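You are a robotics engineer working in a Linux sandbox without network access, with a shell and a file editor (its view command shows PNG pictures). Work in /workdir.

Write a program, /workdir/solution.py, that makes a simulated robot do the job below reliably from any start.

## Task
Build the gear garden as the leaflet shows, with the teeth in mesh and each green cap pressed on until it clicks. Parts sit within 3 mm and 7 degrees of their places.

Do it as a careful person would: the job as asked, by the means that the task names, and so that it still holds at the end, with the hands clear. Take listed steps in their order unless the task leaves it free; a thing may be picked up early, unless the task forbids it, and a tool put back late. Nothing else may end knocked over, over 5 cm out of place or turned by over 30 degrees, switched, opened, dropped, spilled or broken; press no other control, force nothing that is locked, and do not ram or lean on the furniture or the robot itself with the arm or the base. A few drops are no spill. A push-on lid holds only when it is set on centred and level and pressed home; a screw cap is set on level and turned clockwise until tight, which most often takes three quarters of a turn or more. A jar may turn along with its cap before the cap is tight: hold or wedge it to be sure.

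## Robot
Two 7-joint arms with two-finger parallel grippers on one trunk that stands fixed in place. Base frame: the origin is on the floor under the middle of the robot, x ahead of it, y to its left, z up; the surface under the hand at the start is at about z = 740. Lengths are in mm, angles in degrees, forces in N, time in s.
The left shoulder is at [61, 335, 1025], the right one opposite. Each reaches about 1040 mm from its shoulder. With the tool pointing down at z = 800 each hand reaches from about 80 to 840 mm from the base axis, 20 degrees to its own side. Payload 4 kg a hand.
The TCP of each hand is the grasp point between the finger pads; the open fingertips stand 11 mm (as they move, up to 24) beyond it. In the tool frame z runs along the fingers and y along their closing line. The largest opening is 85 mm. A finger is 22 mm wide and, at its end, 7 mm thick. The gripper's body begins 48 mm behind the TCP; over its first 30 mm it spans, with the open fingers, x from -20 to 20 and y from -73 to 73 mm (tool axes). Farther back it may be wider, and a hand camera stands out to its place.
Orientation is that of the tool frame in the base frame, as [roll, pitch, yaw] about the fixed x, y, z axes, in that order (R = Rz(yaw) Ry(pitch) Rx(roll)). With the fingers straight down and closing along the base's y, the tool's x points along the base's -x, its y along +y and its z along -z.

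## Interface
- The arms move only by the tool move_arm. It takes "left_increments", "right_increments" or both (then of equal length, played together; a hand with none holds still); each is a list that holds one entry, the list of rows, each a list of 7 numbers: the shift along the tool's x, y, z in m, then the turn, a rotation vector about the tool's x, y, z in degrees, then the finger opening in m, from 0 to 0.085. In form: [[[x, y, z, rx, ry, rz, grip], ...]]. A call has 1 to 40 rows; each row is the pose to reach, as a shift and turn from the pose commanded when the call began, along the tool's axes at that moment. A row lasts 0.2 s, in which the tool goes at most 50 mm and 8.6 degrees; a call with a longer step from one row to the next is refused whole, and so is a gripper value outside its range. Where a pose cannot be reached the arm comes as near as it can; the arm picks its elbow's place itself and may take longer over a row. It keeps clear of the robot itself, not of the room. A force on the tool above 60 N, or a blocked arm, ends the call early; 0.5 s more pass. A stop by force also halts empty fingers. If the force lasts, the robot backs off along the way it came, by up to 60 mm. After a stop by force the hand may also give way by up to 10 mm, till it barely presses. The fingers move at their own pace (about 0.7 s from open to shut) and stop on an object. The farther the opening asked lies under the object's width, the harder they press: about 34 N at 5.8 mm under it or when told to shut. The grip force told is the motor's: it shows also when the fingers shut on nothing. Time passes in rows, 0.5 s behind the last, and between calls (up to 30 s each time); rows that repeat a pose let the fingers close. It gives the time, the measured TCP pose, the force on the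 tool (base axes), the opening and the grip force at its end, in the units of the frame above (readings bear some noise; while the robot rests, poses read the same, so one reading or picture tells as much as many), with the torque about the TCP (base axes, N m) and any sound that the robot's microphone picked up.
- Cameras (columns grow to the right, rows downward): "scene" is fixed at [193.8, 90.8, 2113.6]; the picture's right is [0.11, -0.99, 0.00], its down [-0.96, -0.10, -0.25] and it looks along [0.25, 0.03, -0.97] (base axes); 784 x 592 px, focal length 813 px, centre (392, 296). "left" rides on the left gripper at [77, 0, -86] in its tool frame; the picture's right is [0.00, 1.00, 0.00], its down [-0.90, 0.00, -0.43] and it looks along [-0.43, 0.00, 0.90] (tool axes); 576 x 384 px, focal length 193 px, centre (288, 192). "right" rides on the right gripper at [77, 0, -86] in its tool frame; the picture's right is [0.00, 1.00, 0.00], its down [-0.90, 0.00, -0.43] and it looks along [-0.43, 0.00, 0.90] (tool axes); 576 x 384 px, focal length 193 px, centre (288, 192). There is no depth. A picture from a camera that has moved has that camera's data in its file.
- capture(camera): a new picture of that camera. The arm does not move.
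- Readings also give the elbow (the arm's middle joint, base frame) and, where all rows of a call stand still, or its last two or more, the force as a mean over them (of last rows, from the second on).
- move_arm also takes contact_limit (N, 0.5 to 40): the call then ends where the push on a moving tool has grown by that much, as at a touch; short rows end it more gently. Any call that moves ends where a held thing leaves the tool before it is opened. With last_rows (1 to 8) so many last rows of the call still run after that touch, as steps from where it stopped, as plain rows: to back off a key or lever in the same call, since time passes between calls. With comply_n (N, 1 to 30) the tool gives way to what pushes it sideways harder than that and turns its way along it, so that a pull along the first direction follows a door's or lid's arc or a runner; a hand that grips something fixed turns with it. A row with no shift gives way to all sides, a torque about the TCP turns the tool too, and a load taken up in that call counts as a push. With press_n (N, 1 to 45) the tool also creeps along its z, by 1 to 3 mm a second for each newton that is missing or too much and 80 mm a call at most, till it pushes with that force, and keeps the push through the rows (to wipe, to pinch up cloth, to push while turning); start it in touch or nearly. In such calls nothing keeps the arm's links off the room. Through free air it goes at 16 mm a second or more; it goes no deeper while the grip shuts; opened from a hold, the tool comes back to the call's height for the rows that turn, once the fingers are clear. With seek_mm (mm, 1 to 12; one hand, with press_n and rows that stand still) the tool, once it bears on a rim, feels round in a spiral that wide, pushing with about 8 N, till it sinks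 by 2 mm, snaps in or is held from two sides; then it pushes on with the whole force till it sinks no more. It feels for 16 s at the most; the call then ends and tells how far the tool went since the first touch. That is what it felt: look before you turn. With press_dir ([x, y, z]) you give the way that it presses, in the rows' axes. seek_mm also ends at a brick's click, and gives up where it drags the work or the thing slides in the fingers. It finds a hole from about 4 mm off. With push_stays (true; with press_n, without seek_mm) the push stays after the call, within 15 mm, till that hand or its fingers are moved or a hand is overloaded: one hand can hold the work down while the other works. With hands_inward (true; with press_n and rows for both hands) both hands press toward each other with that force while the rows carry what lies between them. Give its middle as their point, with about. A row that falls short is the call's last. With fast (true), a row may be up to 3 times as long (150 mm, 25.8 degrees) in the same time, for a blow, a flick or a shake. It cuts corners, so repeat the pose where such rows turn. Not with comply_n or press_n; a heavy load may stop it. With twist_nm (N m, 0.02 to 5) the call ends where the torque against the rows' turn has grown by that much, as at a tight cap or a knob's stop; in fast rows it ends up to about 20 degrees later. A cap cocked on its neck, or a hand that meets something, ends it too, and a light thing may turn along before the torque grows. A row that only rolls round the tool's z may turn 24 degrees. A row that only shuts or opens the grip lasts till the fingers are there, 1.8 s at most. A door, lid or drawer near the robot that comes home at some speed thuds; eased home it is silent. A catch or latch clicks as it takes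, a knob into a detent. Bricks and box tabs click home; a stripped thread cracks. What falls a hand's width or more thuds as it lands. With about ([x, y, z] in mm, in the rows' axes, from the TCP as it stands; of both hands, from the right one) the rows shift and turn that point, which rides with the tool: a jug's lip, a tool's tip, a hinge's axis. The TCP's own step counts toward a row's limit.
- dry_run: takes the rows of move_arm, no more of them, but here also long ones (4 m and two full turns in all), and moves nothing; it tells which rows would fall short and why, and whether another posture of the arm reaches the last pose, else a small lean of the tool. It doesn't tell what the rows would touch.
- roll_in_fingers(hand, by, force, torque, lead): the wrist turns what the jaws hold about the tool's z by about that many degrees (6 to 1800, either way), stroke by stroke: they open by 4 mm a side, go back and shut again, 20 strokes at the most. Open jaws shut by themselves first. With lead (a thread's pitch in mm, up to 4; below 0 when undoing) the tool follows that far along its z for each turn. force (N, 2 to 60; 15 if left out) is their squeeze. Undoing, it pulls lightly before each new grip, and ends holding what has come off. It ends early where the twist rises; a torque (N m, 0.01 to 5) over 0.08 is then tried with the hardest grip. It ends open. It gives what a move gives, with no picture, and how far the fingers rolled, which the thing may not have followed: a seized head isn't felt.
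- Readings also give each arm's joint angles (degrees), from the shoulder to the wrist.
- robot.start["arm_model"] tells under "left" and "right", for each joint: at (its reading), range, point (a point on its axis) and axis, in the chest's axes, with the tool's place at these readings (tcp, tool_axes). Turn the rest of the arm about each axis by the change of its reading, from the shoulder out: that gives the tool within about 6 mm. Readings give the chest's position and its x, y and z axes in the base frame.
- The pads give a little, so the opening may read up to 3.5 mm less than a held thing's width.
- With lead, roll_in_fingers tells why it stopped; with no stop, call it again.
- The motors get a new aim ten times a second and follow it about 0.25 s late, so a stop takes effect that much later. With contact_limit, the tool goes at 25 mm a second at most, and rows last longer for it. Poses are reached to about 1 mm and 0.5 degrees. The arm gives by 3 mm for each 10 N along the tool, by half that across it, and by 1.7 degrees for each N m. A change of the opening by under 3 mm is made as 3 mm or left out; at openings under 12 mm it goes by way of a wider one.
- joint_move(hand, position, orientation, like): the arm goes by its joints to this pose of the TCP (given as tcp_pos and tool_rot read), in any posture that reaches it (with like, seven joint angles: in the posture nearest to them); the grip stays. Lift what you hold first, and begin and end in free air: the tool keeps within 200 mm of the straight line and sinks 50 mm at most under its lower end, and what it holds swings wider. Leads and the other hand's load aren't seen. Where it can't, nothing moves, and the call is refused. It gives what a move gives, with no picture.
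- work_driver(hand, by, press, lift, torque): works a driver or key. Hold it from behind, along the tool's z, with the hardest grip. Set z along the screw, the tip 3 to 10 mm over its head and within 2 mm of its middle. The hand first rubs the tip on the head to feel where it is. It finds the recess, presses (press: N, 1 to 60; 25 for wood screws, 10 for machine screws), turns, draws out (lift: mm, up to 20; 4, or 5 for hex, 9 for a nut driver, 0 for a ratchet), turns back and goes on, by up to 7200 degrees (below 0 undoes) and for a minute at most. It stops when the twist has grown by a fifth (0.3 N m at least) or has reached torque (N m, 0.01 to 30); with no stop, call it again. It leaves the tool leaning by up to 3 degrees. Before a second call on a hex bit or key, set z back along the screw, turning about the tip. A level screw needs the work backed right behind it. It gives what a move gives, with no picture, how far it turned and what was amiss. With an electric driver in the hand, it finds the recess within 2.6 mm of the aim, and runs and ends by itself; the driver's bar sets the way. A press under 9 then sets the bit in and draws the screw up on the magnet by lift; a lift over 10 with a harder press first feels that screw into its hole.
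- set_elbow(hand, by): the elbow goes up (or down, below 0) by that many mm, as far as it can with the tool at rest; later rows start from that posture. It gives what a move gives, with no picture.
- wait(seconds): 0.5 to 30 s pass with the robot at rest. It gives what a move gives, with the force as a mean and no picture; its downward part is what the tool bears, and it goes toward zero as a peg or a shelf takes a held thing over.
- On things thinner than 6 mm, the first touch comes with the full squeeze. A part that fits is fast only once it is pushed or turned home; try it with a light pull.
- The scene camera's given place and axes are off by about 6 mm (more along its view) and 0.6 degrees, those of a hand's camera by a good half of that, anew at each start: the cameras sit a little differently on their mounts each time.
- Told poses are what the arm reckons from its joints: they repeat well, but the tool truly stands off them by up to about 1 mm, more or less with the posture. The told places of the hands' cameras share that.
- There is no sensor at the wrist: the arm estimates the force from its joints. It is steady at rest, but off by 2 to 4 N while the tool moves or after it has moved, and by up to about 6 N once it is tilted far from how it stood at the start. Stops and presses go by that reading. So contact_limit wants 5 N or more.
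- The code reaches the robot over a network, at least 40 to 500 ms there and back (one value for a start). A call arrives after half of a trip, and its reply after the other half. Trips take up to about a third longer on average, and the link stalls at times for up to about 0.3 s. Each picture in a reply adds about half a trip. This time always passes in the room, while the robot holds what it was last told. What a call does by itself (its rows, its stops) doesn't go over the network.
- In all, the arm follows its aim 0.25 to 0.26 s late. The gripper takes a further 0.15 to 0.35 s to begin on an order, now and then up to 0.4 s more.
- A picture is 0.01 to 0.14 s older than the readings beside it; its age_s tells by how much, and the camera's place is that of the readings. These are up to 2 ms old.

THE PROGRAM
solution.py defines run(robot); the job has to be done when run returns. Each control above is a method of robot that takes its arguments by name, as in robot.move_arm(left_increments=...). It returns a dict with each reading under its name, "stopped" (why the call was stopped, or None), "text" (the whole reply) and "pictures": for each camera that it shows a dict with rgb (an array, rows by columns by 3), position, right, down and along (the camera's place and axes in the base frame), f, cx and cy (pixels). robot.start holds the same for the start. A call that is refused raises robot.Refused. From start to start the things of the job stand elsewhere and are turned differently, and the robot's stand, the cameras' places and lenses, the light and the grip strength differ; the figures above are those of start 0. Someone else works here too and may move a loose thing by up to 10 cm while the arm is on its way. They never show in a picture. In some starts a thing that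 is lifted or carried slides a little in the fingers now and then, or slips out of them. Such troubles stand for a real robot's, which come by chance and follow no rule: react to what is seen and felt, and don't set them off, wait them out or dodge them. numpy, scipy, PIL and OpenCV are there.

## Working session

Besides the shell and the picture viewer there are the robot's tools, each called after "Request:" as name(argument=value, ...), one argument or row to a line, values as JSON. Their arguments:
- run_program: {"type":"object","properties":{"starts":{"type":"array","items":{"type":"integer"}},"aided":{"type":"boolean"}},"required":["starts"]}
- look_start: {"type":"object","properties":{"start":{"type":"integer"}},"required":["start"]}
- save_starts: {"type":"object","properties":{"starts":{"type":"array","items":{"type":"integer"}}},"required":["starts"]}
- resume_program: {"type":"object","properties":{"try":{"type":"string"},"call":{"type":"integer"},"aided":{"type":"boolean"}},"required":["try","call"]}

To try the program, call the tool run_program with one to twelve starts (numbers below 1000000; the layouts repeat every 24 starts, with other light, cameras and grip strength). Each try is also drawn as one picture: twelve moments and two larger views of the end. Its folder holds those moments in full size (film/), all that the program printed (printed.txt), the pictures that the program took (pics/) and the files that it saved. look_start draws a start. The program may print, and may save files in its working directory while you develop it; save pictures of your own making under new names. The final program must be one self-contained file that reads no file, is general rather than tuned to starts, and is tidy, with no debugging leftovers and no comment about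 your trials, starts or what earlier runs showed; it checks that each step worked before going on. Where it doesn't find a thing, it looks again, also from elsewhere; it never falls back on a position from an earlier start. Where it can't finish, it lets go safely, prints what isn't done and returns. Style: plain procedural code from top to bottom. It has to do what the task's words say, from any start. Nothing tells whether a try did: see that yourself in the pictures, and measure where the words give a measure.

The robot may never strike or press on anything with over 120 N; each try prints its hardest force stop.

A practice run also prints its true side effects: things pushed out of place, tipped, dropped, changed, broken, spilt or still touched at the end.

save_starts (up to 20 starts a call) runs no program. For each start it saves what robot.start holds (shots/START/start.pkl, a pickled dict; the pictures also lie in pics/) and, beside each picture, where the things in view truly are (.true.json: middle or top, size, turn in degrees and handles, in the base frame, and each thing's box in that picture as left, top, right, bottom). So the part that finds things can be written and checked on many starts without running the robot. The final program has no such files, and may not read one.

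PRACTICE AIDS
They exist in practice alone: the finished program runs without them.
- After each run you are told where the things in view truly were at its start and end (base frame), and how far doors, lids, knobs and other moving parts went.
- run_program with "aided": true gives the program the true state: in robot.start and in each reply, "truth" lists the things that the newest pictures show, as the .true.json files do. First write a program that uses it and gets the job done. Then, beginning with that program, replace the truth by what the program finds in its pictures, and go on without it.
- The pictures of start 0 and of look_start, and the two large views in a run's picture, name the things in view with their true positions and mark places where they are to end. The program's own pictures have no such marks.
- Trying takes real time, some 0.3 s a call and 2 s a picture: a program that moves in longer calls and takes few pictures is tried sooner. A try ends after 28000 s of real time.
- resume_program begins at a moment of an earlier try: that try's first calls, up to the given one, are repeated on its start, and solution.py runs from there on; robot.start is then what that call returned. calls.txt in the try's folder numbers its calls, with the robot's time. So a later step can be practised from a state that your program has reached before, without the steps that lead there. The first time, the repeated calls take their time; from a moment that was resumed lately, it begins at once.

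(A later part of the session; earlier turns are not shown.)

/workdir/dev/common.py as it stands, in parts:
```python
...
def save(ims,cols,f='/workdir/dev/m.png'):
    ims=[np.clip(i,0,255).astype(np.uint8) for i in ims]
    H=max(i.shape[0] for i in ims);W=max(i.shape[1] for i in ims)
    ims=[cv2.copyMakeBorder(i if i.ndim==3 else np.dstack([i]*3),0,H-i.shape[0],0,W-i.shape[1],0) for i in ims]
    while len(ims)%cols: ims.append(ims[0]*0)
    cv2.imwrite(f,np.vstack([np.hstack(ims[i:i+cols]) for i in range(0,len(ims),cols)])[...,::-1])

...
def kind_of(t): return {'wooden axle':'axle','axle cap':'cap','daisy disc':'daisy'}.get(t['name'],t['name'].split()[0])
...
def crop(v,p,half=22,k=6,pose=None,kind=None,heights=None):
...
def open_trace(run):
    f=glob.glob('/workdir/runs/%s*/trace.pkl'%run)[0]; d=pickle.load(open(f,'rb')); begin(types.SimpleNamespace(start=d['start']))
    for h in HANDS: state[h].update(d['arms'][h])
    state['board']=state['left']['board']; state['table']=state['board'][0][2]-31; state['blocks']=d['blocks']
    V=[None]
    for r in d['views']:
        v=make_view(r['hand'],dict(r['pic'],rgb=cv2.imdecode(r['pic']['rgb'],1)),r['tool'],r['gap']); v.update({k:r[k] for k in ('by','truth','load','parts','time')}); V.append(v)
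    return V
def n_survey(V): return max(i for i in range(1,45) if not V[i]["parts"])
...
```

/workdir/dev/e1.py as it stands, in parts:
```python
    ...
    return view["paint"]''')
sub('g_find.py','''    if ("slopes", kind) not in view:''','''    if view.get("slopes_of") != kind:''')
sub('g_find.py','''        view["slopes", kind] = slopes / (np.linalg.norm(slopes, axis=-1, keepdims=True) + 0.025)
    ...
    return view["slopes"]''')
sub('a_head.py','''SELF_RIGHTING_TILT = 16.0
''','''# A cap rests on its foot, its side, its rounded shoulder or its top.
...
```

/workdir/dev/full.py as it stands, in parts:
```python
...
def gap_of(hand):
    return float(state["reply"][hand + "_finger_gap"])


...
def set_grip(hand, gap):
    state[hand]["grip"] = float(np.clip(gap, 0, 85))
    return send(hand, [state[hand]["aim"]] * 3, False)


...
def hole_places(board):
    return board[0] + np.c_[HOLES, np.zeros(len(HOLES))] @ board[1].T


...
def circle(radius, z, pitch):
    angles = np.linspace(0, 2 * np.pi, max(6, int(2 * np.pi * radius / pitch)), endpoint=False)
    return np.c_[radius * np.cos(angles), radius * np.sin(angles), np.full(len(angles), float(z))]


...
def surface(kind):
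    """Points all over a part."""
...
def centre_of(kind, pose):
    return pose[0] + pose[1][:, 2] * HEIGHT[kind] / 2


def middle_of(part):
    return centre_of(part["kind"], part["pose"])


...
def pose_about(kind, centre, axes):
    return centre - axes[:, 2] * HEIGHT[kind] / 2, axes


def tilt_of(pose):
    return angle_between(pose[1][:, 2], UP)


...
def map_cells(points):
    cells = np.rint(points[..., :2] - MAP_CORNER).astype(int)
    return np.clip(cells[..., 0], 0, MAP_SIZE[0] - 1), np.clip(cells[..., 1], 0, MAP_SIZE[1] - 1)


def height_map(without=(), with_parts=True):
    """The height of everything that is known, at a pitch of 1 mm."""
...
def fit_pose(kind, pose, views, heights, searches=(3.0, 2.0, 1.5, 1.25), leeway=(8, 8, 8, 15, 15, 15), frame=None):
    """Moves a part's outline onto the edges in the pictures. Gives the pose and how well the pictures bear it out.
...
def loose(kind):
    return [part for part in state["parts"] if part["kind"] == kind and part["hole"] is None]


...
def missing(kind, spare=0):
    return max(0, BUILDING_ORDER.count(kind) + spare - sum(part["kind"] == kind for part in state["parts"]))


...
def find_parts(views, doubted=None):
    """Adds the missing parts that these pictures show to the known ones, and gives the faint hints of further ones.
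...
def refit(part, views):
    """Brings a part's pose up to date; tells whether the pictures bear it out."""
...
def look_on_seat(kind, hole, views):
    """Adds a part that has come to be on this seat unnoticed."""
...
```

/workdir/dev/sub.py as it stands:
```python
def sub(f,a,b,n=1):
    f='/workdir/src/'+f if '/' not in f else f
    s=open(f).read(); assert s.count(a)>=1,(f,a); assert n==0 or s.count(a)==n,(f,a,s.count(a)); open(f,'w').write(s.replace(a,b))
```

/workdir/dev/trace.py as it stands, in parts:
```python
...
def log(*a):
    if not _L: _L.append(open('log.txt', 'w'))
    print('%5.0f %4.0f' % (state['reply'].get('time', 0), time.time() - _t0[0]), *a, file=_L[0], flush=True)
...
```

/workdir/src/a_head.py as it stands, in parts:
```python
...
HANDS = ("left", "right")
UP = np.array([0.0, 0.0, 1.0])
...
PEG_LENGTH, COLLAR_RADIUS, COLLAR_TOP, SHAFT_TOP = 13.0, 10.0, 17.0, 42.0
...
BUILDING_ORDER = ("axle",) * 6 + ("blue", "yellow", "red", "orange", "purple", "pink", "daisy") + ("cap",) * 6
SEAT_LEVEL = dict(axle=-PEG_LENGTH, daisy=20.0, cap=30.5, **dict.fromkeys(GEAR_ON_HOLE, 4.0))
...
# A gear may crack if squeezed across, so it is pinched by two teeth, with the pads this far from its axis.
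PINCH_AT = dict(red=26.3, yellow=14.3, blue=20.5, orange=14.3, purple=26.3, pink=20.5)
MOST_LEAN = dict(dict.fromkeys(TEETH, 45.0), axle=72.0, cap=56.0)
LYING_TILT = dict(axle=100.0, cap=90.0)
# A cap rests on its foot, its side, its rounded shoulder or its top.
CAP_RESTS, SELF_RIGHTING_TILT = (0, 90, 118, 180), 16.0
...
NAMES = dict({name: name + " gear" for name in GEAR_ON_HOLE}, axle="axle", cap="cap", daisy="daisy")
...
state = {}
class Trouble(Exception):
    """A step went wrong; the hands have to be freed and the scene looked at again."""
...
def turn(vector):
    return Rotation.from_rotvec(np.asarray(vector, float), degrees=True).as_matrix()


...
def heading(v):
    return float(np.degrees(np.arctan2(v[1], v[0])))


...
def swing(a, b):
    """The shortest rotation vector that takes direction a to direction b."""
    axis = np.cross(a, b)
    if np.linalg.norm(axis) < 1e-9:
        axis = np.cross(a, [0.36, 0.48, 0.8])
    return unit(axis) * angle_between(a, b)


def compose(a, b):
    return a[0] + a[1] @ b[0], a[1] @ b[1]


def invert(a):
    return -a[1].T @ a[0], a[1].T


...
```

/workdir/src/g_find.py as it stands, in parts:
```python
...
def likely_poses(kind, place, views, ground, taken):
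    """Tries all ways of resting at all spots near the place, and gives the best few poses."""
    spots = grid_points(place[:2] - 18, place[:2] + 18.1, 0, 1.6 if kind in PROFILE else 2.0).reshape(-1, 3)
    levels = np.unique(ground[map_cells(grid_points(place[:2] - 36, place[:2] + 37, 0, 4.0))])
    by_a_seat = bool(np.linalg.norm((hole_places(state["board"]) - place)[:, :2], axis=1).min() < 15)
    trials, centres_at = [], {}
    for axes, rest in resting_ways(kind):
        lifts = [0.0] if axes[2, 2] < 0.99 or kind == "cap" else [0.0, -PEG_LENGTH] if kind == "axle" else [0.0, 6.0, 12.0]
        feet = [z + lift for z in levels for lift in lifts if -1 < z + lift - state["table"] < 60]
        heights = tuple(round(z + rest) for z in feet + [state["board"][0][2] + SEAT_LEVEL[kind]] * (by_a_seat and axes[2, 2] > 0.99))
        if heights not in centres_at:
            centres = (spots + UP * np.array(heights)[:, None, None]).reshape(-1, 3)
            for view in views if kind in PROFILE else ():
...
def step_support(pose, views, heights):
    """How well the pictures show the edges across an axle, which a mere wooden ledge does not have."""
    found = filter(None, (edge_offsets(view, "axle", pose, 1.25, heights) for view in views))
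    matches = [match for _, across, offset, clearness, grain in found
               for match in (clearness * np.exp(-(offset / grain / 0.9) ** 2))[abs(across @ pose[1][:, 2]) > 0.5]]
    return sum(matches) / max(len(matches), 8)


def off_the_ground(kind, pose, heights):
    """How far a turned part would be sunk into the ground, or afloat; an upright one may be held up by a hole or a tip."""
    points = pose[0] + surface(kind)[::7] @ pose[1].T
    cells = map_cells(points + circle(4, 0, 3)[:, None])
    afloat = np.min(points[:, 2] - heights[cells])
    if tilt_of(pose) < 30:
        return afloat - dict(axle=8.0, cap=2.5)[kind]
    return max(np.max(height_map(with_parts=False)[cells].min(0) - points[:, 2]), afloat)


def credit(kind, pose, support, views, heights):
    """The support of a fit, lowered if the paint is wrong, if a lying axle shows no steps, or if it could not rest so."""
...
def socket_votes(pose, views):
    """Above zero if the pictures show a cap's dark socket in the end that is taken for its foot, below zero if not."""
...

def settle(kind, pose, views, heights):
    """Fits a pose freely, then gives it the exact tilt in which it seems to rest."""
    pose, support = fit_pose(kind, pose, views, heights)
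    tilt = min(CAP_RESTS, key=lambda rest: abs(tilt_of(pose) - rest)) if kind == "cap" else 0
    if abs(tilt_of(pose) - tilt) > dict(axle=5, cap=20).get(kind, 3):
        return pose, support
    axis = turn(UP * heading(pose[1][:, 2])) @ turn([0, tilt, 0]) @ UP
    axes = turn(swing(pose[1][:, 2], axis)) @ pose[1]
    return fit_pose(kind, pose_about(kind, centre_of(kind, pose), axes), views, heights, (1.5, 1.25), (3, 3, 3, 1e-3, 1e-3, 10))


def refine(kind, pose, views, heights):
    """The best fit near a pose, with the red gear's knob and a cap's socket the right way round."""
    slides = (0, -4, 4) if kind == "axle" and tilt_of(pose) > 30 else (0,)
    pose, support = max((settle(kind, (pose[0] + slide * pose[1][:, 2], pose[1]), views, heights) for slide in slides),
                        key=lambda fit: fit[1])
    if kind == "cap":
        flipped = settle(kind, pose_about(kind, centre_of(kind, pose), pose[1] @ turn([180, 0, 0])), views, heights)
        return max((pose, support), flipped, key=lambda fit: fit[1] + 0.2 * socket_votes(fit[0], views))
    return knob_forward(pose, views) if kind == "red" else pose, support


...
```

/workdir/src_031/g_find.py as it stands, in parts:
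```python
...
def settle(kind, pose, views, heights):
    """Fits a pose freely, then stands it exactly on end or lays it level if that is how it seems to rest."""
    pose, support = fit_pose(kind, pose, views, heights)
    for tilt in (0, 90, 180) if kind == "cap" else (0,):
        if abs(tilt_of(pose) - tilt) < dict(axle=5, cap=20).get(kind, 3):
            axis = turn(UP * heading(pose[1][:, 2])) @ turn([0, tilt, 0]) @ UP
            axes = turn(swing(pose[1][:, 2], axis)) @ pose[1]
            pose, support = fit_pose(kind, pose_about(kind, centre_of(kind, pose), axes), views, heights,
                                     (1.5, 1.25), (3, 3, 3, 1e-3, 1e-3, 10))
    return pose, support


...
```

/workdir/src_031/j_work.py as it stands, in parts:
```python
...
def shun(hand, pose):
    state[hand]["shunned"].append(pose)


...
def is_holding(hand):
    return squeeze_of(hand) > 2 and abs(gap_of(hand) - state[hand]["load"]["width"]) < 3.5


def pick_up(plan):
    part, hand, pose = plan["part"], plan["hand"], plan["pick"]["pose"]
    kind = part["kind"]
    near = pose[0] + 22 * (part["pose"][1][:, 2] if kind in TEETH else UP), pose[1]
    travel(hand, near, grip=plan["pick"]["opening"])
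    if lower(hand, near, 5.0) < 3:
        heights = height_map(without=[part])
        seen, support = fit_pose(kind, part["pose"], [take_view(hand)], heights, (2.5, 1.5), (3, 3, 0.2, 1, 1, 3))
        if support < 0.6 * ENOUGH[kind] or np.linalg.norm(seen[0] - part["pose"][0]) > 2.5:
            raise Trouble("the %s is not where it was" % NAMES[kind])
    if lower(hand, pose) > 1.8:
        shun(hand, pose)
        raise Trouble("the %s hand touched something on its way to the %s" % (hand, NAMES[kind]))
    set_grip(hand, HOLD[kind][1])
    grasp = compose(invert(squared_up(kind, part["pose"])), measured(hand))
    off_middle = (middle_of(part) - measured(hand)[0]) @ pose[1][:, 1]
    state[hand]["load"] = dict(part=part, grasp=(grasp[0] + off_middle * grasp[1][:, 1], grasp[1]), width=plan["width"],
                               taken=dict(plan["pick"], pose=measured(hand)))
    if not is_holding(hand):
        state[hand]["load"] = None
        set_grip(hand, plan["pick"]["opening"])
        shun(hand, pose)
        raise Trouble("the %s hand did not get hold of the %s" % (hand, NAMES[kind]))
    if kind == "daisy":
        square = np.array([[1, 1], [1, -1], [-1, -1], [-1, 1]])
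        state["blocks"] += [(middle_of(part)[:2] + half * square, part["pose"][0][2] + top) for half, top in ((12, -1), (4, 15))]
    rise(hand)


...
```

```bash
cd /workdir/dev && grep -A8 "PLAN pink" ../runs/032_start108/log.txt | cut -c1-190 | grep -v find_parts | head -30; grep -B3 "PLAN pink" ../runs/032_start108/log.txt | cut -c1-190;  echo; grep -h -A1 "PLAN \(pink\|blue\|red\|purple\|yellow\|orange\)" ../runs/03[0-2]*/log.txt | grep -v "^--" | awk '/PLAN/{k=$4} /grip/{a[k]=a[k]" "$6} END{for(k in a) print k,a[k]}'; head -3 ../runs/032_start113/log.txt | cut -c1-200; grep -B3 -A8 "PLAN axle" ../runs/032_start113/log.txt | cut -c1-190 | grep -v find_parts | sed -n 1,50p
```

```text
  768 1880 PLAN pink left cost 5.1 pick [353.7 528.9 767. ] lean 5^ side -94 open 31.0 | place [557.6  67.9 802.5] lean 5^ side -9 5  w 21.0
  780 1891    grip 15.0 -> 18.0 15.0
  787 1903    in hand #128 18.0 pink [543.8  68.5 839.4] t0 h81 err [ 0.8  0.5 -0.6] t0 yaw 0.1 | moved [0. 0. 0.] [0. 0. 0.] 
  787 1903    seat 5 offset [-0.7 -0.2 -0. ]
  795 1917    lower short 14.4 xy [-0.5 -0. ] F [ 0.5  2.6 -2. ]
  797 1930    lower short 10.6 xy [-0.2  0.5] F [-1.4  2.1 -0.3]
  801 1939    lower short 10.6 xy [-0.1 -0.2] F [-1.1  3.3  0.3]
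  804 1947    lower short 9.9 xy [-0.4 -0.1] F [0.  2.  0.4]
  808 1959    lower short 9.3 xy [-0.  -0.1] F [ 0.6  3.7 -0.2]
--
  919 2153 PLAN pink left cost 5.8 pick [380.6 481.  765.4] lean 0^ side 159 open 31.0 | place [559.6  67.6 801.6] lean 0v side -9 5  w 21.0
  932 2165    grip 15.0 -> 20.8 30.8
  940 2177    in hand #147 20.8 pink [543.3  70.  839.5] t3 h-170 err [ 0.3  1.  -1.5] t0 yaw -0.2 | moved [ 0.3  0.  -0.2] [ 0.1  2.6 -0.7] 
  940 2177    seat 5 offset [ 0.3 -0.4 -0. ]
  950 2195    lower short -0.1 xy [ 0.2 -0.1] F [-0.9  3.1 -0.6]
  959 2207    refit #150 True 0.47 pink [591.2  62.5 785.2] t0 h-170 err [ 1.2  1.5 -1.8] t0 yaw 0.8
  973 2221    refit #152 True 0.84 daisy [763.2 -94.  764.5] t0 h0 err [ 0.2  1.  -0.5] t0 yaw 0.2
  759 1871 find_parts 2 views, to #124 missing {}
  768 1879    refit #126 True 0.53 pink [351.6 495.3 751.4] t0 h-4 err [-0.4  0.3 -0.6] t0 yaw 0.4
  768 1879 find_parts 2 views, to #126 missing {}
  768 1880 PLAN pink left cost 5.1 pick [353.7 528.9 767. ] lean 5^ side -94 open 31.0 | place [557.6  67.9 802.5] lean 5^ side -9 5  w 21.0
--
  909 2141 inspected
  919 2151    refit #145 True 0.45 pink [351.2 492.4 750.6] t0 h-3 err [-0.8  1.4 -1.4] t0 yaw -0.2
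  919 2151 find_parts 2 views, to #145 missing {}
  919 2153 PLAN pink left cost 5.8 pick [380.6 481.  765.4] lean 0^ side 159 open 31.0 | place [559.6  67.6 801.6] lean 0v side -9 5  w 21.0

orange  19.2 19.2 19.2 19.2 19.2 19.1 19.1 19.2 19.3 19.2 19.2 19.2 19.2 19.3 19.2 19.2 19.1 19.2
purple  21.2 21.1 21.3 21.1 21.3 21.2 21.1 21.3 21.3 21.2 21.3 21.1 21.3 21.2 21.2 21.2 21.1 21.1
red  21.2 21.1 21.1 21.3 21.1 21.3 21.2 21.3 21.3 21.2 21.3 21.1 21.3 21.2 21.2 21.2 21.1 21.1
yellow  19.2 19.2 19.2 19.2 19.2 19.1 19.1 19.2 19.3 19.2 19.2 19.2 19.2 19.2 19.3 19.2 18.8 19.1 19.2
pink  14.8 20.8 18.0 20.7 20.8 20.7 20.9 20.9 20.8 20.7 20.6 20.9 18.1 20.7 20.9 18.0 20.8 20.8 18.8 20.9
blue  20.8 20.9 20.7 20.8 20.7 20.9 20.9 20.8 20.7 20.8 20.6 20.9 20.9 20.9 20.7 20.9 20.8 20.8 20.8 20.9
   78   62 calibrate left (array([595.2, 165.4, 772.4]), 0.08710031236026197) [ 0.5 -0.5 -2.  -0.2  0.2  0.1] [-0.0, -0.24, -0.01, 0.15, 0.01, -0.07] [0.92, 0.93, 0.91]
  132  104 calibrate right (array([595.9, 166.1, 772.2]), 0.08354693696699096) [ 1.  -0.4 -1.7  0.2  0.1  0.4] [-0.04, 0.06, 0.22, -0.12, -0.19, 0.08] [1.06, 1.1, 1.09]
  132  108 blocks [([515.0, 25.0], [675.0, 305.0], 772), ([469.0, -193.0], [964.0, 524.0], 750), ([508.0, -161.0], [590.0, -33.0], 771), ([831.0, -48.0], [1106.0, 376.0], 770)] 18
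  162 1130    refit #47 True 0.55 axle [ 526.9 -258.2  749.1] t101 h-81 err [0.9 0.8 1.1] t100
  162 1140 PLAN axle right cost 4.7 pick [ 528.1 -265.6  771. ] lean 6v side -81 open 21.8 | place [ 438.1 -218.9  771.7] lean 5v side -0 None  w 11.8
  179 1151    grip 0.0 -> 11.6 22.9
  193 1171    lower short -0.0 xy [-0.2  0.2] F [ 0.6  0.  -0.3]
  209 1196    refit #50 True 0.43 axle [ 601.5 -249.1  749.5] t101 h-92 err [ 1.5 -0.1  1.5] t100
  209 1205 PLAN axle right cost 4.2 pick [ 601.3 -254.6  770. ] lean 1^ side 88 open 21.8 | place [ 638.2 -224.4  770.2] lean 0v side -60 None  w 11.8
  226 1217    grip 0.0 -> 11.6 22.7
  242 1240    lower short 0.5 xy [ 0.2 -0.1] F [-1.4  0.6 -0.3]
  252 1253    refit #53 True 0.38 axle [ 640.9 -227.3  751.3] t86 h118 err [0.9 1.7 3.3] t100
  252 1256 PLAN axle right cost 5.1 pick [ 632.2 -211.   769.9] lean 41^ side -62 open 21.8 | place [591.   45.  803.8] lean 45v side -90 5  w 11.8
  265 1267    grip 0.0 -> 11.6 22.6
  270 1277    in hand #55 11.6 axle [591.6 119.7 854. ] t2 h-127 err [ 0.6 -1.3  2. ] t13 | moved [ 0.9 -0.1  1.2] [ 0.  -1.1 -1.2] 
  270 1277    seat 5 offset [0.1 0.6 0. ]
  274 1283    in hand #56 11.6 axle [590.9  63.2 856.3] t0 h109 err [-0.1 -0.8  2.3] t14 | moved [-1.9  0.  -1. ] [-0.  -0.   0.2] AGAIN
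  276 1286    in hand #57 11.6 axle [590.8  63.4 854.4] t0 h109 err [ 0.8 -0.6  2.4] t14 | moved [0. 0. 0.] [0. 0. 0.] AGAIN
  283 1295    lower short 13.1 xy [0.1 0.9] F [ 3.   0.3 -1.2]
  285 1299    lower short 13.4 xy [ 0.2 -0.6] F [ 1.2 -0.5 -0.9]
  288 1303    lower short 12.7 xy [-0.6  0.9] F [2.2 0.7 0. ]
--
  437 1527    refit #62 True 0.44 axle [ 638.1 -229.4  750.8] t99 h114 err [ 1.1 -0.4  1.8] t100
  437 1529   found 0.48 axle [ 440.6 -215.9  757.9] t112 h-177 err [10.6  1.1  8.9] t100
  437 1534 PLAN axle left cost 7.5 pick [ 629.6 -210.7  769.5] lean 44^ side -66 open 21.8 | place [569.   57.8 802. ] lean 55v side -170 5  w 11.8
  452 1544    grip 0.0 -> 11.6 22.6
  459 1555    in hand #64 11.6 axle [652.7  73.  854.7] t0 h112 err [-0.3 -0.   0.7] t1 | moved [-1.1 -0.   0.1] [-0.   0.1  0.1] 
  459 1555    seat 5 offset [-1.2  0.1  0. ]
  468 1568    lower short -0.1 xy [ 0.5 -0.4] F [-0.7  1.1  1.3]
  477 1579    refit #67 True 0.81 axle [589.8  61.6 783.8] t0 h44 err [-0.2  0.6  0.8] t0
  496 1604    refit #69 False 0.55 axle [ 430.7 -218.7  748.9] t100 h0 err [ 0.7 -1.7 -0.1] t100
  496 1604    forget axle [ 430.7 -218.7  748.9] t100 h0 err [ 0.7 -1.7 -0.1] t100 None
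  507 1618    refit #71 True 0.60 axle [ 430.9 -216.4  748.6] t100 h-2 err [ 0.9  0.6 -0.4] t100
  507 1626 PLAN axle right cost 4.1 pick [ 440.4 -216.7  770.2] lean 10v side -2 open 21.8 | place [ 435.3 -218.9  771.4] lean 10v side -0 None  w 11.8
  523 1637    grip 0.0 -> 11.6 22.5
  534 1652    lower short -0.4 xy [-0.4  0.2] F [ 0.7 -1.9 -1.7]
  544 1664    refit #74 True 0.58 axle [ 425.  -219.6  747.9] t99 h1 err [ 0.   0.4 -0.1] t100
  544 1672 PLAN axle right cost 4.7 pick [ 432.  -219.5  770. ] lean 4v side 1 open 21.8 | place [ 433.1 -218.9  771.7] lean 5v side -0 None  w 11.8
  561 1685    grip 0.0 -> 11.6 23.1
  573 1700    lower short -0.3 xy [0.5 0.3] F [-1.9  0.7 -2.3]
  582 1712    refit #77 True 0.57 axle [ 427.4 -219.4  748.9] t100 h2 err [ 1.4 -0.4  0.9] t100
  582 1713 PLAN axle right cost 7.9 pick [ 444.3 -218.7  769.3] lean 30v side 2 open 21.8 | place [628.8 213.5 797.5] lean 70^ side 100 1  w 11.8
  594 1725    grip 0.0 -> 11.6 22.6
  601 1734    in hand #79 11.6 axle [575.6 171.1 853.3] t2 h-50 err [0.6 1.1 0.3] t1 | moved [0.  0.  0.3] [0.  1.3 0.7] 
  601 1734    seat 1 offset [-0.6 -0.1  0. ]
  610 1745    lower short 0.2 xy [0.3 0. ] F [ 4.9 -0.6 -1.2]
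  619 1755    refit #82 True 0.73 axle [624.2 236.3 782.8] t0 h-89 err [ 0.2  0.3 -0.2] t0
  632 1772    refit #84 True 0.76 axle [ 630.5 -107.7  758.7] t99 h-1 err [1.5 0.3 1.7] t100
  632 1781 PLAN axle right cost 3.8 pick [ 637.3 -107.8  779.3] lean 4v side -1 open 21.8 | place [ 437.8 -218.9  770.2] lean 5v side -0 None  w 11.8
  647 1792    grip 0.0 -> 11.6 23.1
  660 1809    lower short 0.3 xy [-0.   0.1] F [ 0.   3.  -0.2]
  669 1819    refit #87 True 0.53 axle [ 429.5 -219.3  747.6] t100 h0 err [ 0.5  0.7 -0.4] t100
  669 1828 PLAN axle right cost 4.7 pick [ 436.7 -219.3  769.6] lean 5v side 0 open 21.8 | place [ 433.1 -218.9  771.7] lean 5v side -0 None  w 11.8
```

```bash
cd /workdir/dev && grep -B2 -A3 "PLAN pink" ../runs/03[0-2]*/log.txt | grep -B3 "grip 15.0 -> 1" | grep -v find_parts | cut -c9-200; cat > t72.py <<'E'
from common import *
V=open_trace('032_start108')
ims=[]
for n in (125,126,127,144,145,146):
    ims.append(crop(V[n],np.array([351.6,495.3,752.]),half=45,k=3.7))
for n in (128,129,130,131,147,148):
    v=V[n]; ims.append(crop(v,centre_of('pink',compose(v['tool'],invert(v['load']['grasp']))),half=45,k=3.7))
    print([t for t in v['truth'] if 'pink' in t['name']])
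save(ims,3)
E
rm -f m.png; timeout 300 python t72.py | cut -c1-400
```

```text
030_start72/log.txt-  585  618    refit #122 True 0.58 pink [772.8 232.1 761.2] t0 h27 err [-0.2  0.1  0.2] t0 yaw 0.1
030_start72/log.txt:  585  618 PLAN pink left cost 3.1 pick [742.9 247.3 776.9] lean 5^ side -27 open 31.0 | place [559.4  75.5 802.6] lean 5^ side -24 5  w 21.0
030_start72/log.txt-  594  624    grip 15.0 -> 14.8 0.3

030_start77/log.txt-  635  652    refit #148 True 0.65 pink [764.6 315.5 761.1] t0 h30 err [-0.4 -0.5  0.1] t0 yaw -0.0
030_start77/log.txt:  635  653 PLAN pink left cost 3.7 pick [743.5 292.1 775.8] lean 0^ side 48 open 31.0 | place [559.9  50.3 802.1] lean 0v side 20 5  w 21.0
030_start77/log.txt-  645  659    grip 15.0 -> 18.0 12.7

031_start83/log.txt-  672  827    refit #163 True 0.52 pink [379.3 390.4 750.9] t0 h8 err [-0.7 -0.6 -1.1] t0 yaw 0.4
031_start83/log.txt:  672  828 PLAN pink left cost 5.3 pick [402.8 366.4 766.5] lean 5^ side 134 open 31.0 | place [556.9  65.7 802.3] lean 5^ side -7 5  w 21.0
031_start83/log.txt-  683  835    grip 15.0 -> 18.1 9.4

032_start108/log.txt-  768 1879    refit #126 True 0.53 pink [351.6 495.3 751.4] t0 h-4 err [-0.4  0.3 -0.6] t0 yaw 0.4
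032_start108/log.txt:  768 1880 PLAN pink left cost 5.1 pick [353.7 528.9 767. ] lean 5^ side -94 open 31.0 | place [557.6  67.9 802.5] lean 5^ side -9 5  w 21.0
032_start108/log.txt-  780 1891    grip 15.0 -> 18.0 15.0

032_start113/log.txt- 1110 2394    refit #153 True 0.63 pink [623.  412.5 762.6] t0 h16 err [-0.   0.5  1.6] t0 yaw 0.2
032_start113/log.txt: 1110 2395 PLAN pink left cost 2.7 pick [591.5 413.5 777.4] lean 0^ side -2 open 31.0 | place [558.9  64.3 803.2] lean 0v side -5 5  w 21.0
032_start113/log.txt- 1121 2404    grip 15.0 -> 18.8 10.7
[{'name': 'pink gear', 'centre': [543.0, 68.0, 840.0], 'size': [58.0, 56.0, 24.0], 'yaw': -99.0, 'tilt': 0, 'foot_top_z': [828.0, 852.0]}]
[{'name': 'pink gear', 'centre': [589.0, 62.0, 841.0], 'size': [58.0, 56.0, 24.0], 'yaw': -99.0, 'tilt': 0, 'foot_top_z': [829.0, 853.0]}]
[{'name': 'pink gear', 'centre': [536.0, 70.0, 854.0], 'size': [58.0, 56.0, 24.0], 'yaw': -98.0, 'tilt': 38, 'foot_top_z': [827.0, 881.0]}]
[{'name': 'pink gear', 'centre': [582.0, 64.0, 853.0], 'size': [58.0, 56.0, 24.0], 'yaw': -98.0, 'tilt': 38, 'foot_top_z': [827.0, 880.0]}]
[{'name': 'pink gear', 'centre': [543.0, 69.0, 841.0], 'size': [58.0, 56.0, 24.0], 'yaw': 10.0, 'tilt': 0, 'foot_top_z': [829.0, 853.0]}]
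[{'name': 'pink gear', 'centre': [591.0, 62.0, 842.0], 'size': [58.0, 56.0, 24.0], 'yaw': 9.0, 'tilt': 3, 'foot_top_z': [828.0, 855.0]}]
```

View /workdir/dev/m.png

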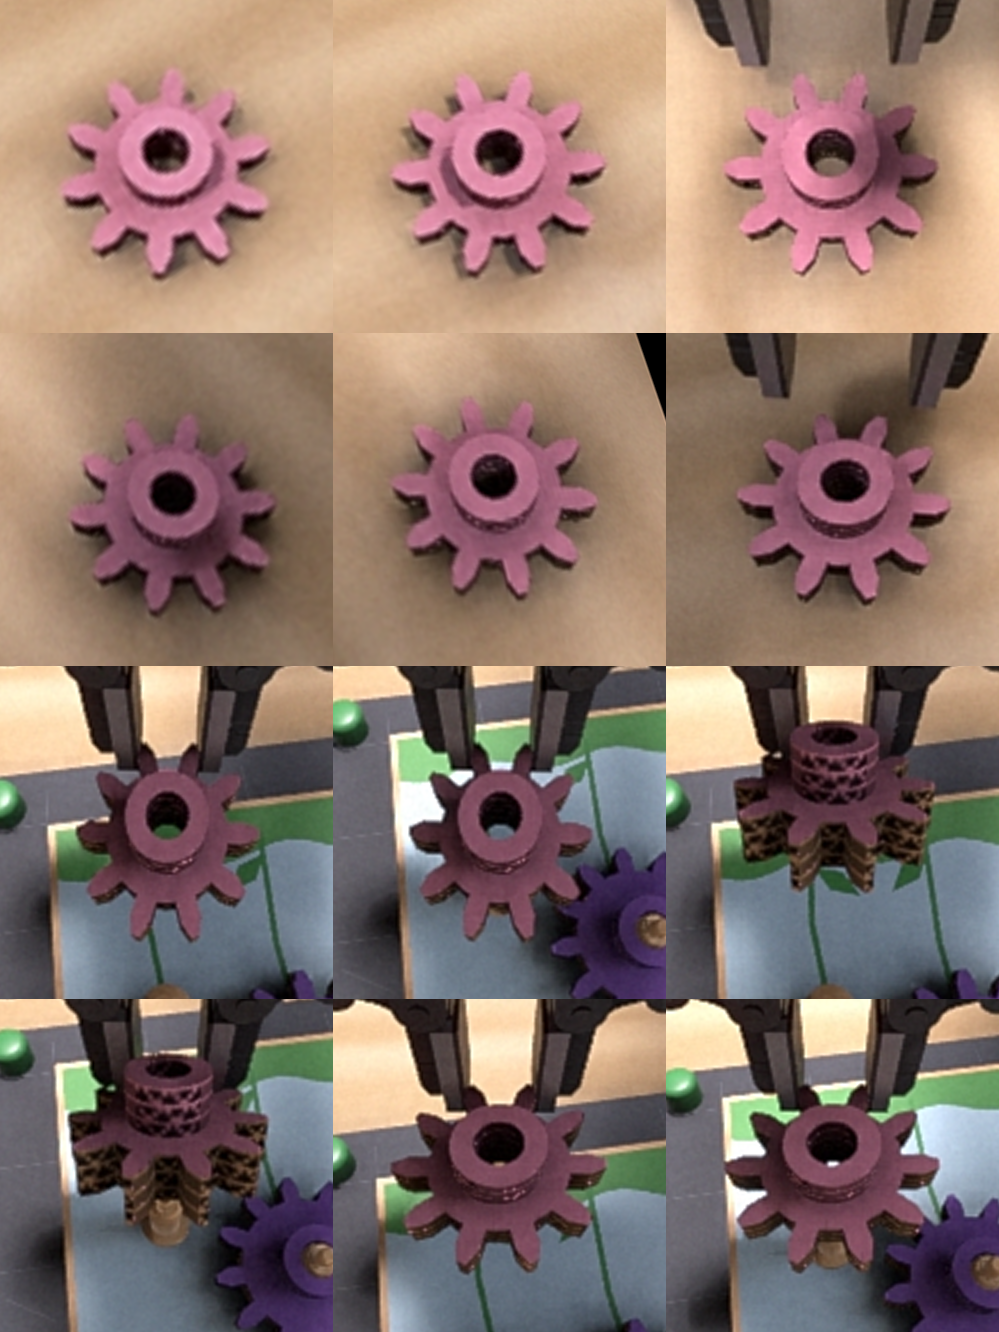

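```bash
cd /workdir/dev && cat > e2.py <<'E'
from sub import sub
sub('a_head.py','''PINCH_AT = dict(red=26.3, yellow=14.3, blue=20.5, orange=14.3, purple=26.3, pink=20.5)
''','''PINCH_AT = dict(red=26.3, yellow=14.3, blue=20.5, orange=14.3, purple=26.3, pink=20.5)
# If the fingers close farther than this, the card is giving way, and other teeth have to be taken.
LEAST_PINCH = dict(red=20.2, yellow=18.2, blue=19.8, orange=18.2, purple=20.2, pink=19.8)
''')
sub('j_work.py','''    if not is_holding(hand):
        state[hand]["load"] = None
        set_grip(hand, plan["pick"]["opening"])
        shun(hand, pose)
        raise Trouble("the %s hand did not get hold of the %s" % (hand, NAMES[kind]))''','''    if not is_holding(hand) or gap_of(hand) < LEAST_PINCH.get(kind, 0.0):
        state[hand]["load"] = None
        set_grip(hand, plan["pick"]["opening"])
        shun(hand, pose)
        raise Trouble("the %s hand did not get a firm hold of the %s" % (hand, NAMES[kind]))''')
E
python e2.py; cat > t74.py <<'E'
from common import *
import re,full
old_settle=full.settle
def new_settle(kind,pose,views,heights):
    pose,support=old_settle(kind,pose,views,heights)
    if kind=='axle' and abs(tilt_of(pose)-100)<20:
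        axis = turn(UP * heading(pose[1][:, 2])) @ turn([0, 100, 0]) @ UP
        axes = turn(swing(pose[1][:, 2], axis)) @ pose[1]
        p,s=fit_pose(kind, pose_about(kind, centre_of(kind, pose), axes), views, heights, (2.5,1.5, 1.25), (4, 4, 4, 1e-3, 1e-3, 10))
        if s>support-.04: return p,s
    return pose,support
tot=[]
for run in sys.argv[1:]:
    V=open_trace(run); log=open(glob.glob('/workdir/runs/%s*/log.txt'%run)[0]).read()
    for m in re.finditer(r'refit #(\d+) True (\S+) axle \[(.*?)\] t(\d+) h',log):
        n=int(m[1]); c=np.array(m[3].split(),float)
        if int(m[4])<30: continue
        T=[t for t in V[n]['truth'] if kind_of(t)=='axle' and np.linalg.norm(t['centre']-c)<12]
        if not T: continue
        out=[]
        for f in (old_settle,new_settle):
            full.settle=f
            state['parts']=[dict(p) for p in V[n]['parts']]
            part=min([p for p in state['parts'] if p['kind']=='axle'],key=lambda p:np.linalg.norm(middle_of(p)-c))
            ok=refit(part,[V[n-1],V[n]])
            out.append((ok,part['support'],np.linalg.norm(middle_of(part)-T[0]['centre']),tilt_of(part['pose'])-T[0]['tilt']))
        tot.append(out)
        if max(abs(o[3]) for o in out)>4 or max(o[2] for o in out)>3 or not all(o[0] for o in out): print(run,n,T[0]['tilt'],[(o[0],round(o[1],2),round(o[2],1),round(o[3])) for o in out],flush=True)
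a=np.array(tot,float); print(len(a),np.abs(a).mean(0))
E
timeout 560 python t74.py 032_start113 032_start108 032_start109 032_start98 032_start102
```

```text
032_start113 53 100 [(True, 0.38, np.float64(3.8), -14), (True, np.float64(0.35), np.float64(1.2), 0)]
18 [[1.   0.54 1.46 1.55]
 [1.   0.54 1.31 0.01]]
```

```bash
cd /workdir/dev && cat > e3.py <<'E'
from sub import sub
sub('g_find.py','''def settle(kind, pose, views, heights):''','''def fit_at_tilt(kind, pose, tilt, views, heights):
    axis = turn(UP * heading(pose[1][:, 2])) @ turn([0, tilt, 0]) @ UP
    pose = pose_about(kind, centre_of(kind, pose), turn(swing(pose[1][:, 2], axis)) @ pose[1])
    return fit_pose(kind, pose, views, heights, (2.0, 1.5, 1.25), (3, 3, 3, 1e-3, 1e-3, 10))


def settle(kind, pose, views, heights):''')
sub('g_find.py','''    if abs(tilt_of(pose) - tilt) > dict(axle=5, cap=20).get(kind, 3):
        return pose, support
    axis = turn(UP * heading(pose[1][:, 2])) @ turn([0, tilt, 0]) @ UP
    axes = turn(swing(pose[1][:, 2], axis)) @ pose[1]
    return fit_pose(kind, pose_about(kind, centre_of(kind, pose), axes), views, heights, (1.5, 1.25), (3, 3, 3, 1e-3, 1e-3, 10))
''','''    if abs(tilt_of(pose) - tilt) < dict(axle=5, cap=20).get(kind, 3):
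        return fit_at_tilt(kind, pose, tilt, views, heights)
    return pose, support
''')
sub('g_find.py','''    if kind == "cap":
        flipped =''','''    if kind == "axle" and abs(tilt_of(pose) - LYING_TILT[kind]) < 20:
        on_the_level = fit_at_tilt(kind, pose, LYING_TILT[kind], views, heights)
        if credit(kind, *on_the_level, views, heights) > credit(kind, pose, support, views, heights) - 0.04:
            return on_the_level
    if kind == "cap":
        flipped =''')
E
python e3.py; cat > t74.py <<'E'
from common import *
import re
tot=[]
for run in sys.argv[2:]:
    V=open_trace(run); log=open(glob.glob('/workdir/runs/%s*/log.txt'%run)[0]).read(); K=sys.argv[1]
    for m in re.finditer(r'refit #(\d+) True (\S+) %s \[(.*?)\] t(\d+) h'%K,log):
        n=int(m[1]); c=np.array(m[3].split(),float)
        if K=='axle' and int(m[4])<30: continue
        T=[t for t in V[n]['truth'] if kind_of(t)==K and np.linalg.norm(t['centre']-c)<12]
        if not T: continue
        out=[(1,float(m[2]),np.linalg.norm(c-T[0]['centre']),int(m[4])-T[0]['tilt'])]
        state['parts']=[dict(p) for p in V[n]['parts']]
        part=min([p for p in state['parts'] if p['kind']==K],key=lambda p:np.linalg.norm(middle_of(p)-c))
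        ok=refit(part,[V[n-1],V[n]])
        out.append((ok,part['support'],np.linalg.norm(middle_of(part)-T[0]['centre']),tilt_of(part['pose'])-T[0]['tilt']))
        tot.append(out)
        if max(abs(o[3]) for o in out)>4 or max(o[2] for o in out)>3 or not all(o[0] for o in out): print(run,n,T[0]['tilt'],[(int(o[0]),round(float(o[1]),2),round(float(o[2]),1),round(o[3])) for o in out],flush=True)
a=np.array(tot,float); print(len(a),np.abs(a).mean(0))
E
(timeout 560 python t74.py axle 032_start113 $(cd ../runs; ls -d 030_* 031_* | grep -v "74\|80") > o1.txt 2>&1 &) ; cat > t75.py <<'E'
from common import *
V=open_trace('032_start109')
def show(): print([(p['kind'],middle_of(p).round(1).tolist(),round(tilt_of(p['pose'])),round(p['support'],2),p['hole']) for p in state['parts'] if p['kind']=='cap'])
for n,c in ((43,[588,-162,752]),(145,[588,-162,752]),(164,[588,-162,752]),(219,[413,36,750]),(226,[623,286,812])):
    state['parts']=[dict(p) for p in V[n]['parts']]
    part=min(loose('cap'),key=lambda p:np.linalg.norm(middle_of(p)-c)); t0=time.time()
    print(n,refit(part,[V[n-1],V[n]]),middle_of(part),tilt_of(part['pose']),part['support'],time.time()-t0)
state['parts']=[dict(p) for p in V[232]['parts']]; show()
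for h,n in ((0,230),(1,232)):
    look_on_seat('cap',h,[V[n-1],V[n]]); show()
state['parts']=[]; n=n_survey(V); views=[]
for h in HANDS: views+=[v for v in V[2:n+1] if v['hand']==h][8:]
find_parts(views); show(); print({k:missing(k) for k in BUILDING_ORDER if missing(k)})
E
timeout 500 python t75.py; sleep 60; cat o1.txt
```

```text
43 True [ 587.52 -162.35  751.67] 118.00000000227928 0.752249512984103 0.3370823860168457
145 True [ 588.03 -162.74  750.43] 118.0000000295795 0.8015766648383402 0.31866979598999023
164 True [ 590.28 -162.22  751.21] 62.20802539989671 0.6136903575288177 0.3261878490447998
219 True [411.88  35.4  747.81] 0.0 0.7026938456866972 0.3274037837982178
032_start113 53 100 [(1, 0.38, 3.8, -14), (1, 0.38, 3.8, -14)]
030_start77 46 100 [(1, 0.44, 3.3, 0), (1, 0.44, 3.3, 0)]
49 [[1.   0.55 1.32 1.04]
 [1.   0.54 1.32 0.64]]Traceback (most recent call last):
  File "/workdir/dev/t75.py", line 7, in <module>
    print(n,refit(part,[V[n-1],V[n]]),middle_of(part),tilt_of(part['pose']),part['support'],time.time()-t0)
            ~~~~~^^^^^^^^^^^^^^^^^^^^
  File "/workdir/dev/full.py", line 1606, in refit
    afresh = part_near(kind, middle_of(part), views, height_map(with_parts=False), heights, taken)
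  File "/workdir/dev/full.py", line 1062, in part_near
    fits = [refine(kind, pose, views, heights) for pose in likely_poses(kind, place, views[:3], ground, taken)] if views else []
                                                           ~~~~~~~~~~~~^^^^^^^^^^^^^^^^^^^^^^^^^^^^^^^^^^^^^^^
  File "/workdir/dev/full.py", line 926, in likely_poses
    heights = tuple(round(z + rest) for z in feet + [state["board"][0][2] + SEAT_LEVEL[kind]] * (by_a_seat and axes[2, 2] > 0.99))
                                                    ~~~~~~~~~~~~~~~~~~~~~~~~~~~~~~~~~~~~~~~~~~^~~~~~~~~~~~~~~~~~~~~~~~~~~~~~~~~~~
TypeError: can't multiply sequence by non-int of type 'numpy.bool'
```

```bash
cd /workdir/dev && cat > e4.py <<'E'
from sub import sub
sub('g_find.py','''        heights = tuple(round(z + rest) for z in feet + [state["board"][0][2] + SEAT_LEVEL[kind]] * (by_a_seat and axes[2, 2] > 0.99))
''','''        if by_a_seat and axes[2, 2] > 0.99:
            feet.append(state["board"][0][2] + SEAT_LEVEL[kind])
        heights = tuple(round(z + rest) for z in feet)
''')
sub('g_find.py','''by_a_seat = bool(np.linalg.norm((hole_places(state["board"]) - place)[:, :2], axis=1).min() < 15)''','''by_a_seat = np.linalg.norm((hole_places(state["board"]) - place)[:, :2], axis=1).min() < 15''')
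E
python e4.py; cat > t76.py <<'E'
from common import *
V=open_trace('032_start113'); n=53; state['parts']=[dict(p) for p in V[n]['parts']]
part=min(loose('axle'),key=lambda p:np.linalg.norm(middle_of(p)-[640,-227,750])); views=[V[n-1],V[n]]; H=height_map(without=[part])
print(middle_of(part),tilt_of(part['pose']))
ims=[]
for sl in (0,-4,4):
    p,s=settle('axle',(part['pose'][0]+sl*part['pose'][1][:,2],part['pose'][1]),views,H)
    q,t=fit_at_tilt('axle',p,100,views,H)
    for a,b in ((p,s),(q,t)): print(sl,centre_of('axle',a),round(tilt_of(a)),round(b,2),round(credit('axle',a,b,views,H),2),round(step_support(a,views,H),2),round(off_the_ground('axle',a,H),1))
    if not sl: ims+=[crop(v,centre_of('axle',a),half=35,k=4,pose=a,kind='axle') for a in (p,q) for v in views]
print([t['centre'] for t in V[n]['truth'] if kind_of(t)=='axle'],state['table'])
V=open_trace('032_start109'); n=164; state['parts']=[dict(p) for p in V[n]['parts']]
part=min(loose('cap'),key=lambda p:np.linalg.norm(middle_of(p)-[588,-162,750])); views=[V[n-1],V[n]]; H=height_map(without=[part])
for p in likely_poses('cap',middle_of(part),views,height_map(with_parts=False),[]):
    a,b=settle('cap',p,views,H); c,d=settle('cap', pose_about('cap', centre_of('cap', a), a[1] @ turn([180, 0, 0])), views, H)
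    print(round(tilt_of(p)),[(centre_of('cap',x).round(1).tolist(),round(tilt_of(x)),round(y,2),socket_votes(x,views),round(credit('cap',x,y,views,H),2)) for x,y in ((a,b),(c,d))])
save(ims,4)
E
rm -f m.png; timeout 300 python t76.py; timeout 280 python t75.py | tail -6
```

```text
[ 641.12 -229.04  749.56] 100.0597301622332
0 [ 641.02 -228.88  747.54] 98 0.38 0.35 0.33 2.7
0 [ 641.08 -228.99  747.53] 100 0.37 0.35 0.31 2.3
-4 [ 643.97 -233.27  750.54] 90 0.2 0.19 0.14 0.9
-4 [ 644.07 -234.56  750.04] 100 0.17 0.1 0.08 0.2
4 [ 640.98 -228.87  747.6 ] 98 0.39 0.36 0.34 2.6
4 [ 641.09 -228.98  747.61] 100 0.37 0.36 0.32 2.3
[[495.0, -24.0, 774.0], [456.0, -109.0, 765.0], [430.0, -217.0, 749.0], [629.0, -108.0, 757.0], [758.0, 79.0, 774.0], [640.0, -229.0, 748.0]] 741.4294255086401
118 [([590.0, -164.4, 749.7], 118, 0.64, 0.0, np.float64(0.64)), ([590.3, -162.2, 751.2], 62, 0.61, 1.0, np.float64(0.61))]
150 [([589.3, -162.7, 749.6], 155, 0.46, -1.0, 0.46), ([589.9, -163.9, 750.9], 27, 0.46, 1.0, 0.46)]
0 [([590.9, -162.6, 752.5], 0, 0.4, 1.0, 0.4), ([590.9, -162.6, 749.0], 180, 0.38, -1.0, 0.38)]
90 [([589.1, -162.4, 751.2], 90, 0.47, 0.0, 0.47), ([590.2, -163.6, 752.7], 90, 0.41, 0.0, np.float64(0.39))]
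180 [([590.8, -162.6, 748.3], 180, 0.38, -1.0, 0.38), ([590.6, -162.5, 751.7], 0, 0.4, 1.0, 0.4)]
150 [([591.5, -162.8, 747.9], 150, 0.57, -1.0, np.float64(0.52)), ([590.4, -163.8, 749.5], 30, 0.57, 1.0, 0.57)]
226 True [623.85 284.35 809.45] 0.0 0.6320751480137157 0.4004988670349121
[('cap', [637.7, 206.9, 810.4], 0, 0.72, 3), ('cap', [736.2, 131.8, 757.9], 0, 0.75, None), ('cap', [590.0, 111.5, 810.4], 0, 0.85, 5), ('cap', [608.1, 242.1, 810.4], 0, 0.66, 2), ('cap', [616.2, 160.8, 810.4], 0, 0.8, 4)]
[('cap', [637.7, 206.9, 810.4], 0, 0.72, 3), ('cap', [736.2, 131.8, 757.9], 0, 0.75, None), ('cap', [590.0, 111.5, 810.4], 0, 0.85, 5), ('cap', [608.1, 242.1, 810.4], 0, 0.66, 2), ('cap', [616.2, 160.8, 810.4], 0, 0.8, 4)]
[('cap', [637.7, 206.9, 810.4], 0, 0.72, 3), ('cap', [736.2, 131.8, 757.9], 0, 0.75, None), ('cap', [590.0, 111.5, 810.4], 0, 0.85, 5), ('cap', [608.1, 242.1, 810.4], 0, 0.66, 2), ('cap', [616.2, 160.8, 810.4], 0, 0.8, 4), ('cap', [624.0, 285.3, 810.4], 0, 0.66, 1)]
[('cap', [705.0, -14.6, 757.0], 0, 0.77, None), ('cap', [736.2, 131.8, 757.9], 0, 0.75, None), ('cap', [587.6, -162.9, 751.2], 118, 0.73, None), ('cap', [731.9, -125.9, 757.2], 0, 0.73, None), ('cap', [685.8, -91.5, 756.6], 0, 0.73, None), ('cap', [686.0, 36.1, 757.8], 0, 0.7, None)]
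{'axle': 1}
```

View /workdir/dev/m.png

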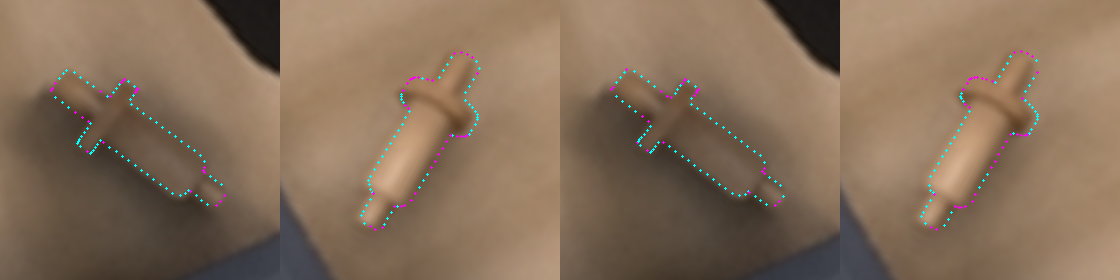

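```bash
cd /workdir/dev && cat > e5.py <<'E'
from sub import sub
sub('g_find.py','''    """How far a turned part would be sunk into the ground, or afloat; an upright one may be held up by a hole or a tip."""
    points = pose[0] + surface(kind)[::7] @ pose[1].T
    cells = map_cells(points + circle(4, 0, 3)[:, None])
    afloat = np.min(points[:, 2] - heights[cells])
    if tilt_of(pose) < 30:
        return afloat - dict(axle=8.0, cap=2.5)[kind]
    return max(np.max(height_map(with_parts=False)[cells].min(0) - points[:, 2]), afloat)
''','''    """How far a turned part would be sunk into the ground, or afloat.

    An upright one may be held up by a hole or a tip; a lying axle cannot rest on its collar alone."""
    points = pose[0] + surface(kind)[::7] @ pose[1].T
    cells = map_cells(points + circle(4, 0, 3)[:, None])
    gaps = points[:, 2] - heights[cells]
    if tilt_of(pose) < 30:
        return gaps.min() - dict(axle=8.0, cap=2.5)[kind]
    bearing = abs(surface(kind)[::7, 2] - COLLAR_TOP) > 10 * (kind == "axle")
    return max(np.max(height_map(with_parts=False)[cells].min(0) - points[:, 2]), gaps[:, bearing].min())
''')
sub('g_find.py','''        return max((pose, support), flipped, key=lambda fit: fit[1] + 0.2 * socket_votes(fit[0], views))''','''        return max((pose, support), flipped, key=lambda fit: fit[1] + 0.2 * socket_votes(fit[0], views)
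                   + 0.25 * (round(tilt_of(fit[0])) in CAP_RESTS))''')
E
python e5.py; (timeout 560 python t74.py axle $(cd ../runs; ls -d 030_* 031_* 032_*| grep -v "74\|80\|104\|111\|112") > o1.txt 2>&1 &) ; timeout 280 python t75.py | head -5;  timeout 280 python t74.py cap 032_start109 032_start113 031_start79 031_start76;  cat o1.txt
```

```text
43 True [ 587.52 -162.35  751.67] 118.00000000227928 0.752249512984103 0.4045116901397705
145 True [ 588.03 -162.74  750.43] 118.0000000295795 0.8015766648383402 0.3754618167877197
164 True [ 590.   -164.36  749.69] 118.00000001442709 0.6411396644681843 0.38831448554992676
219 True [411.88  35.4  747.81] 0.0 0.7026938456866972 0.3709726333618164
226 True [623.85 284.35 809.45] 0.0 0.6320751480137157 0.3643636703491211
031_start76 141 0 [(1, 0.46, 6.3, 0), (1, 0.64, 0.8, 0)]
031_start76 163 0 [(1, 0.39, 1.3, 90), (1, 0.74, 0.9, 0)]
031_start76 238 0 [(1, 0.58, 0.4, 0), (1, 0.59, 1.5, 26)]
37 [[1.   0.73 1.19 2.54]
 [1.   0.74 1.05 0.8 ]]
030_start77 46 100 [(1, 0.44, 3.3, 0), (1, 0.42, 3.3, 0)]
032_start113 53 100 [(1, 0.38, 3.8, -14), (1, 0.36, 1.2, 0)]
56 [[1.   0.55 1.29 1.04]
 [1.   0.54 1.24 0.31]]
```

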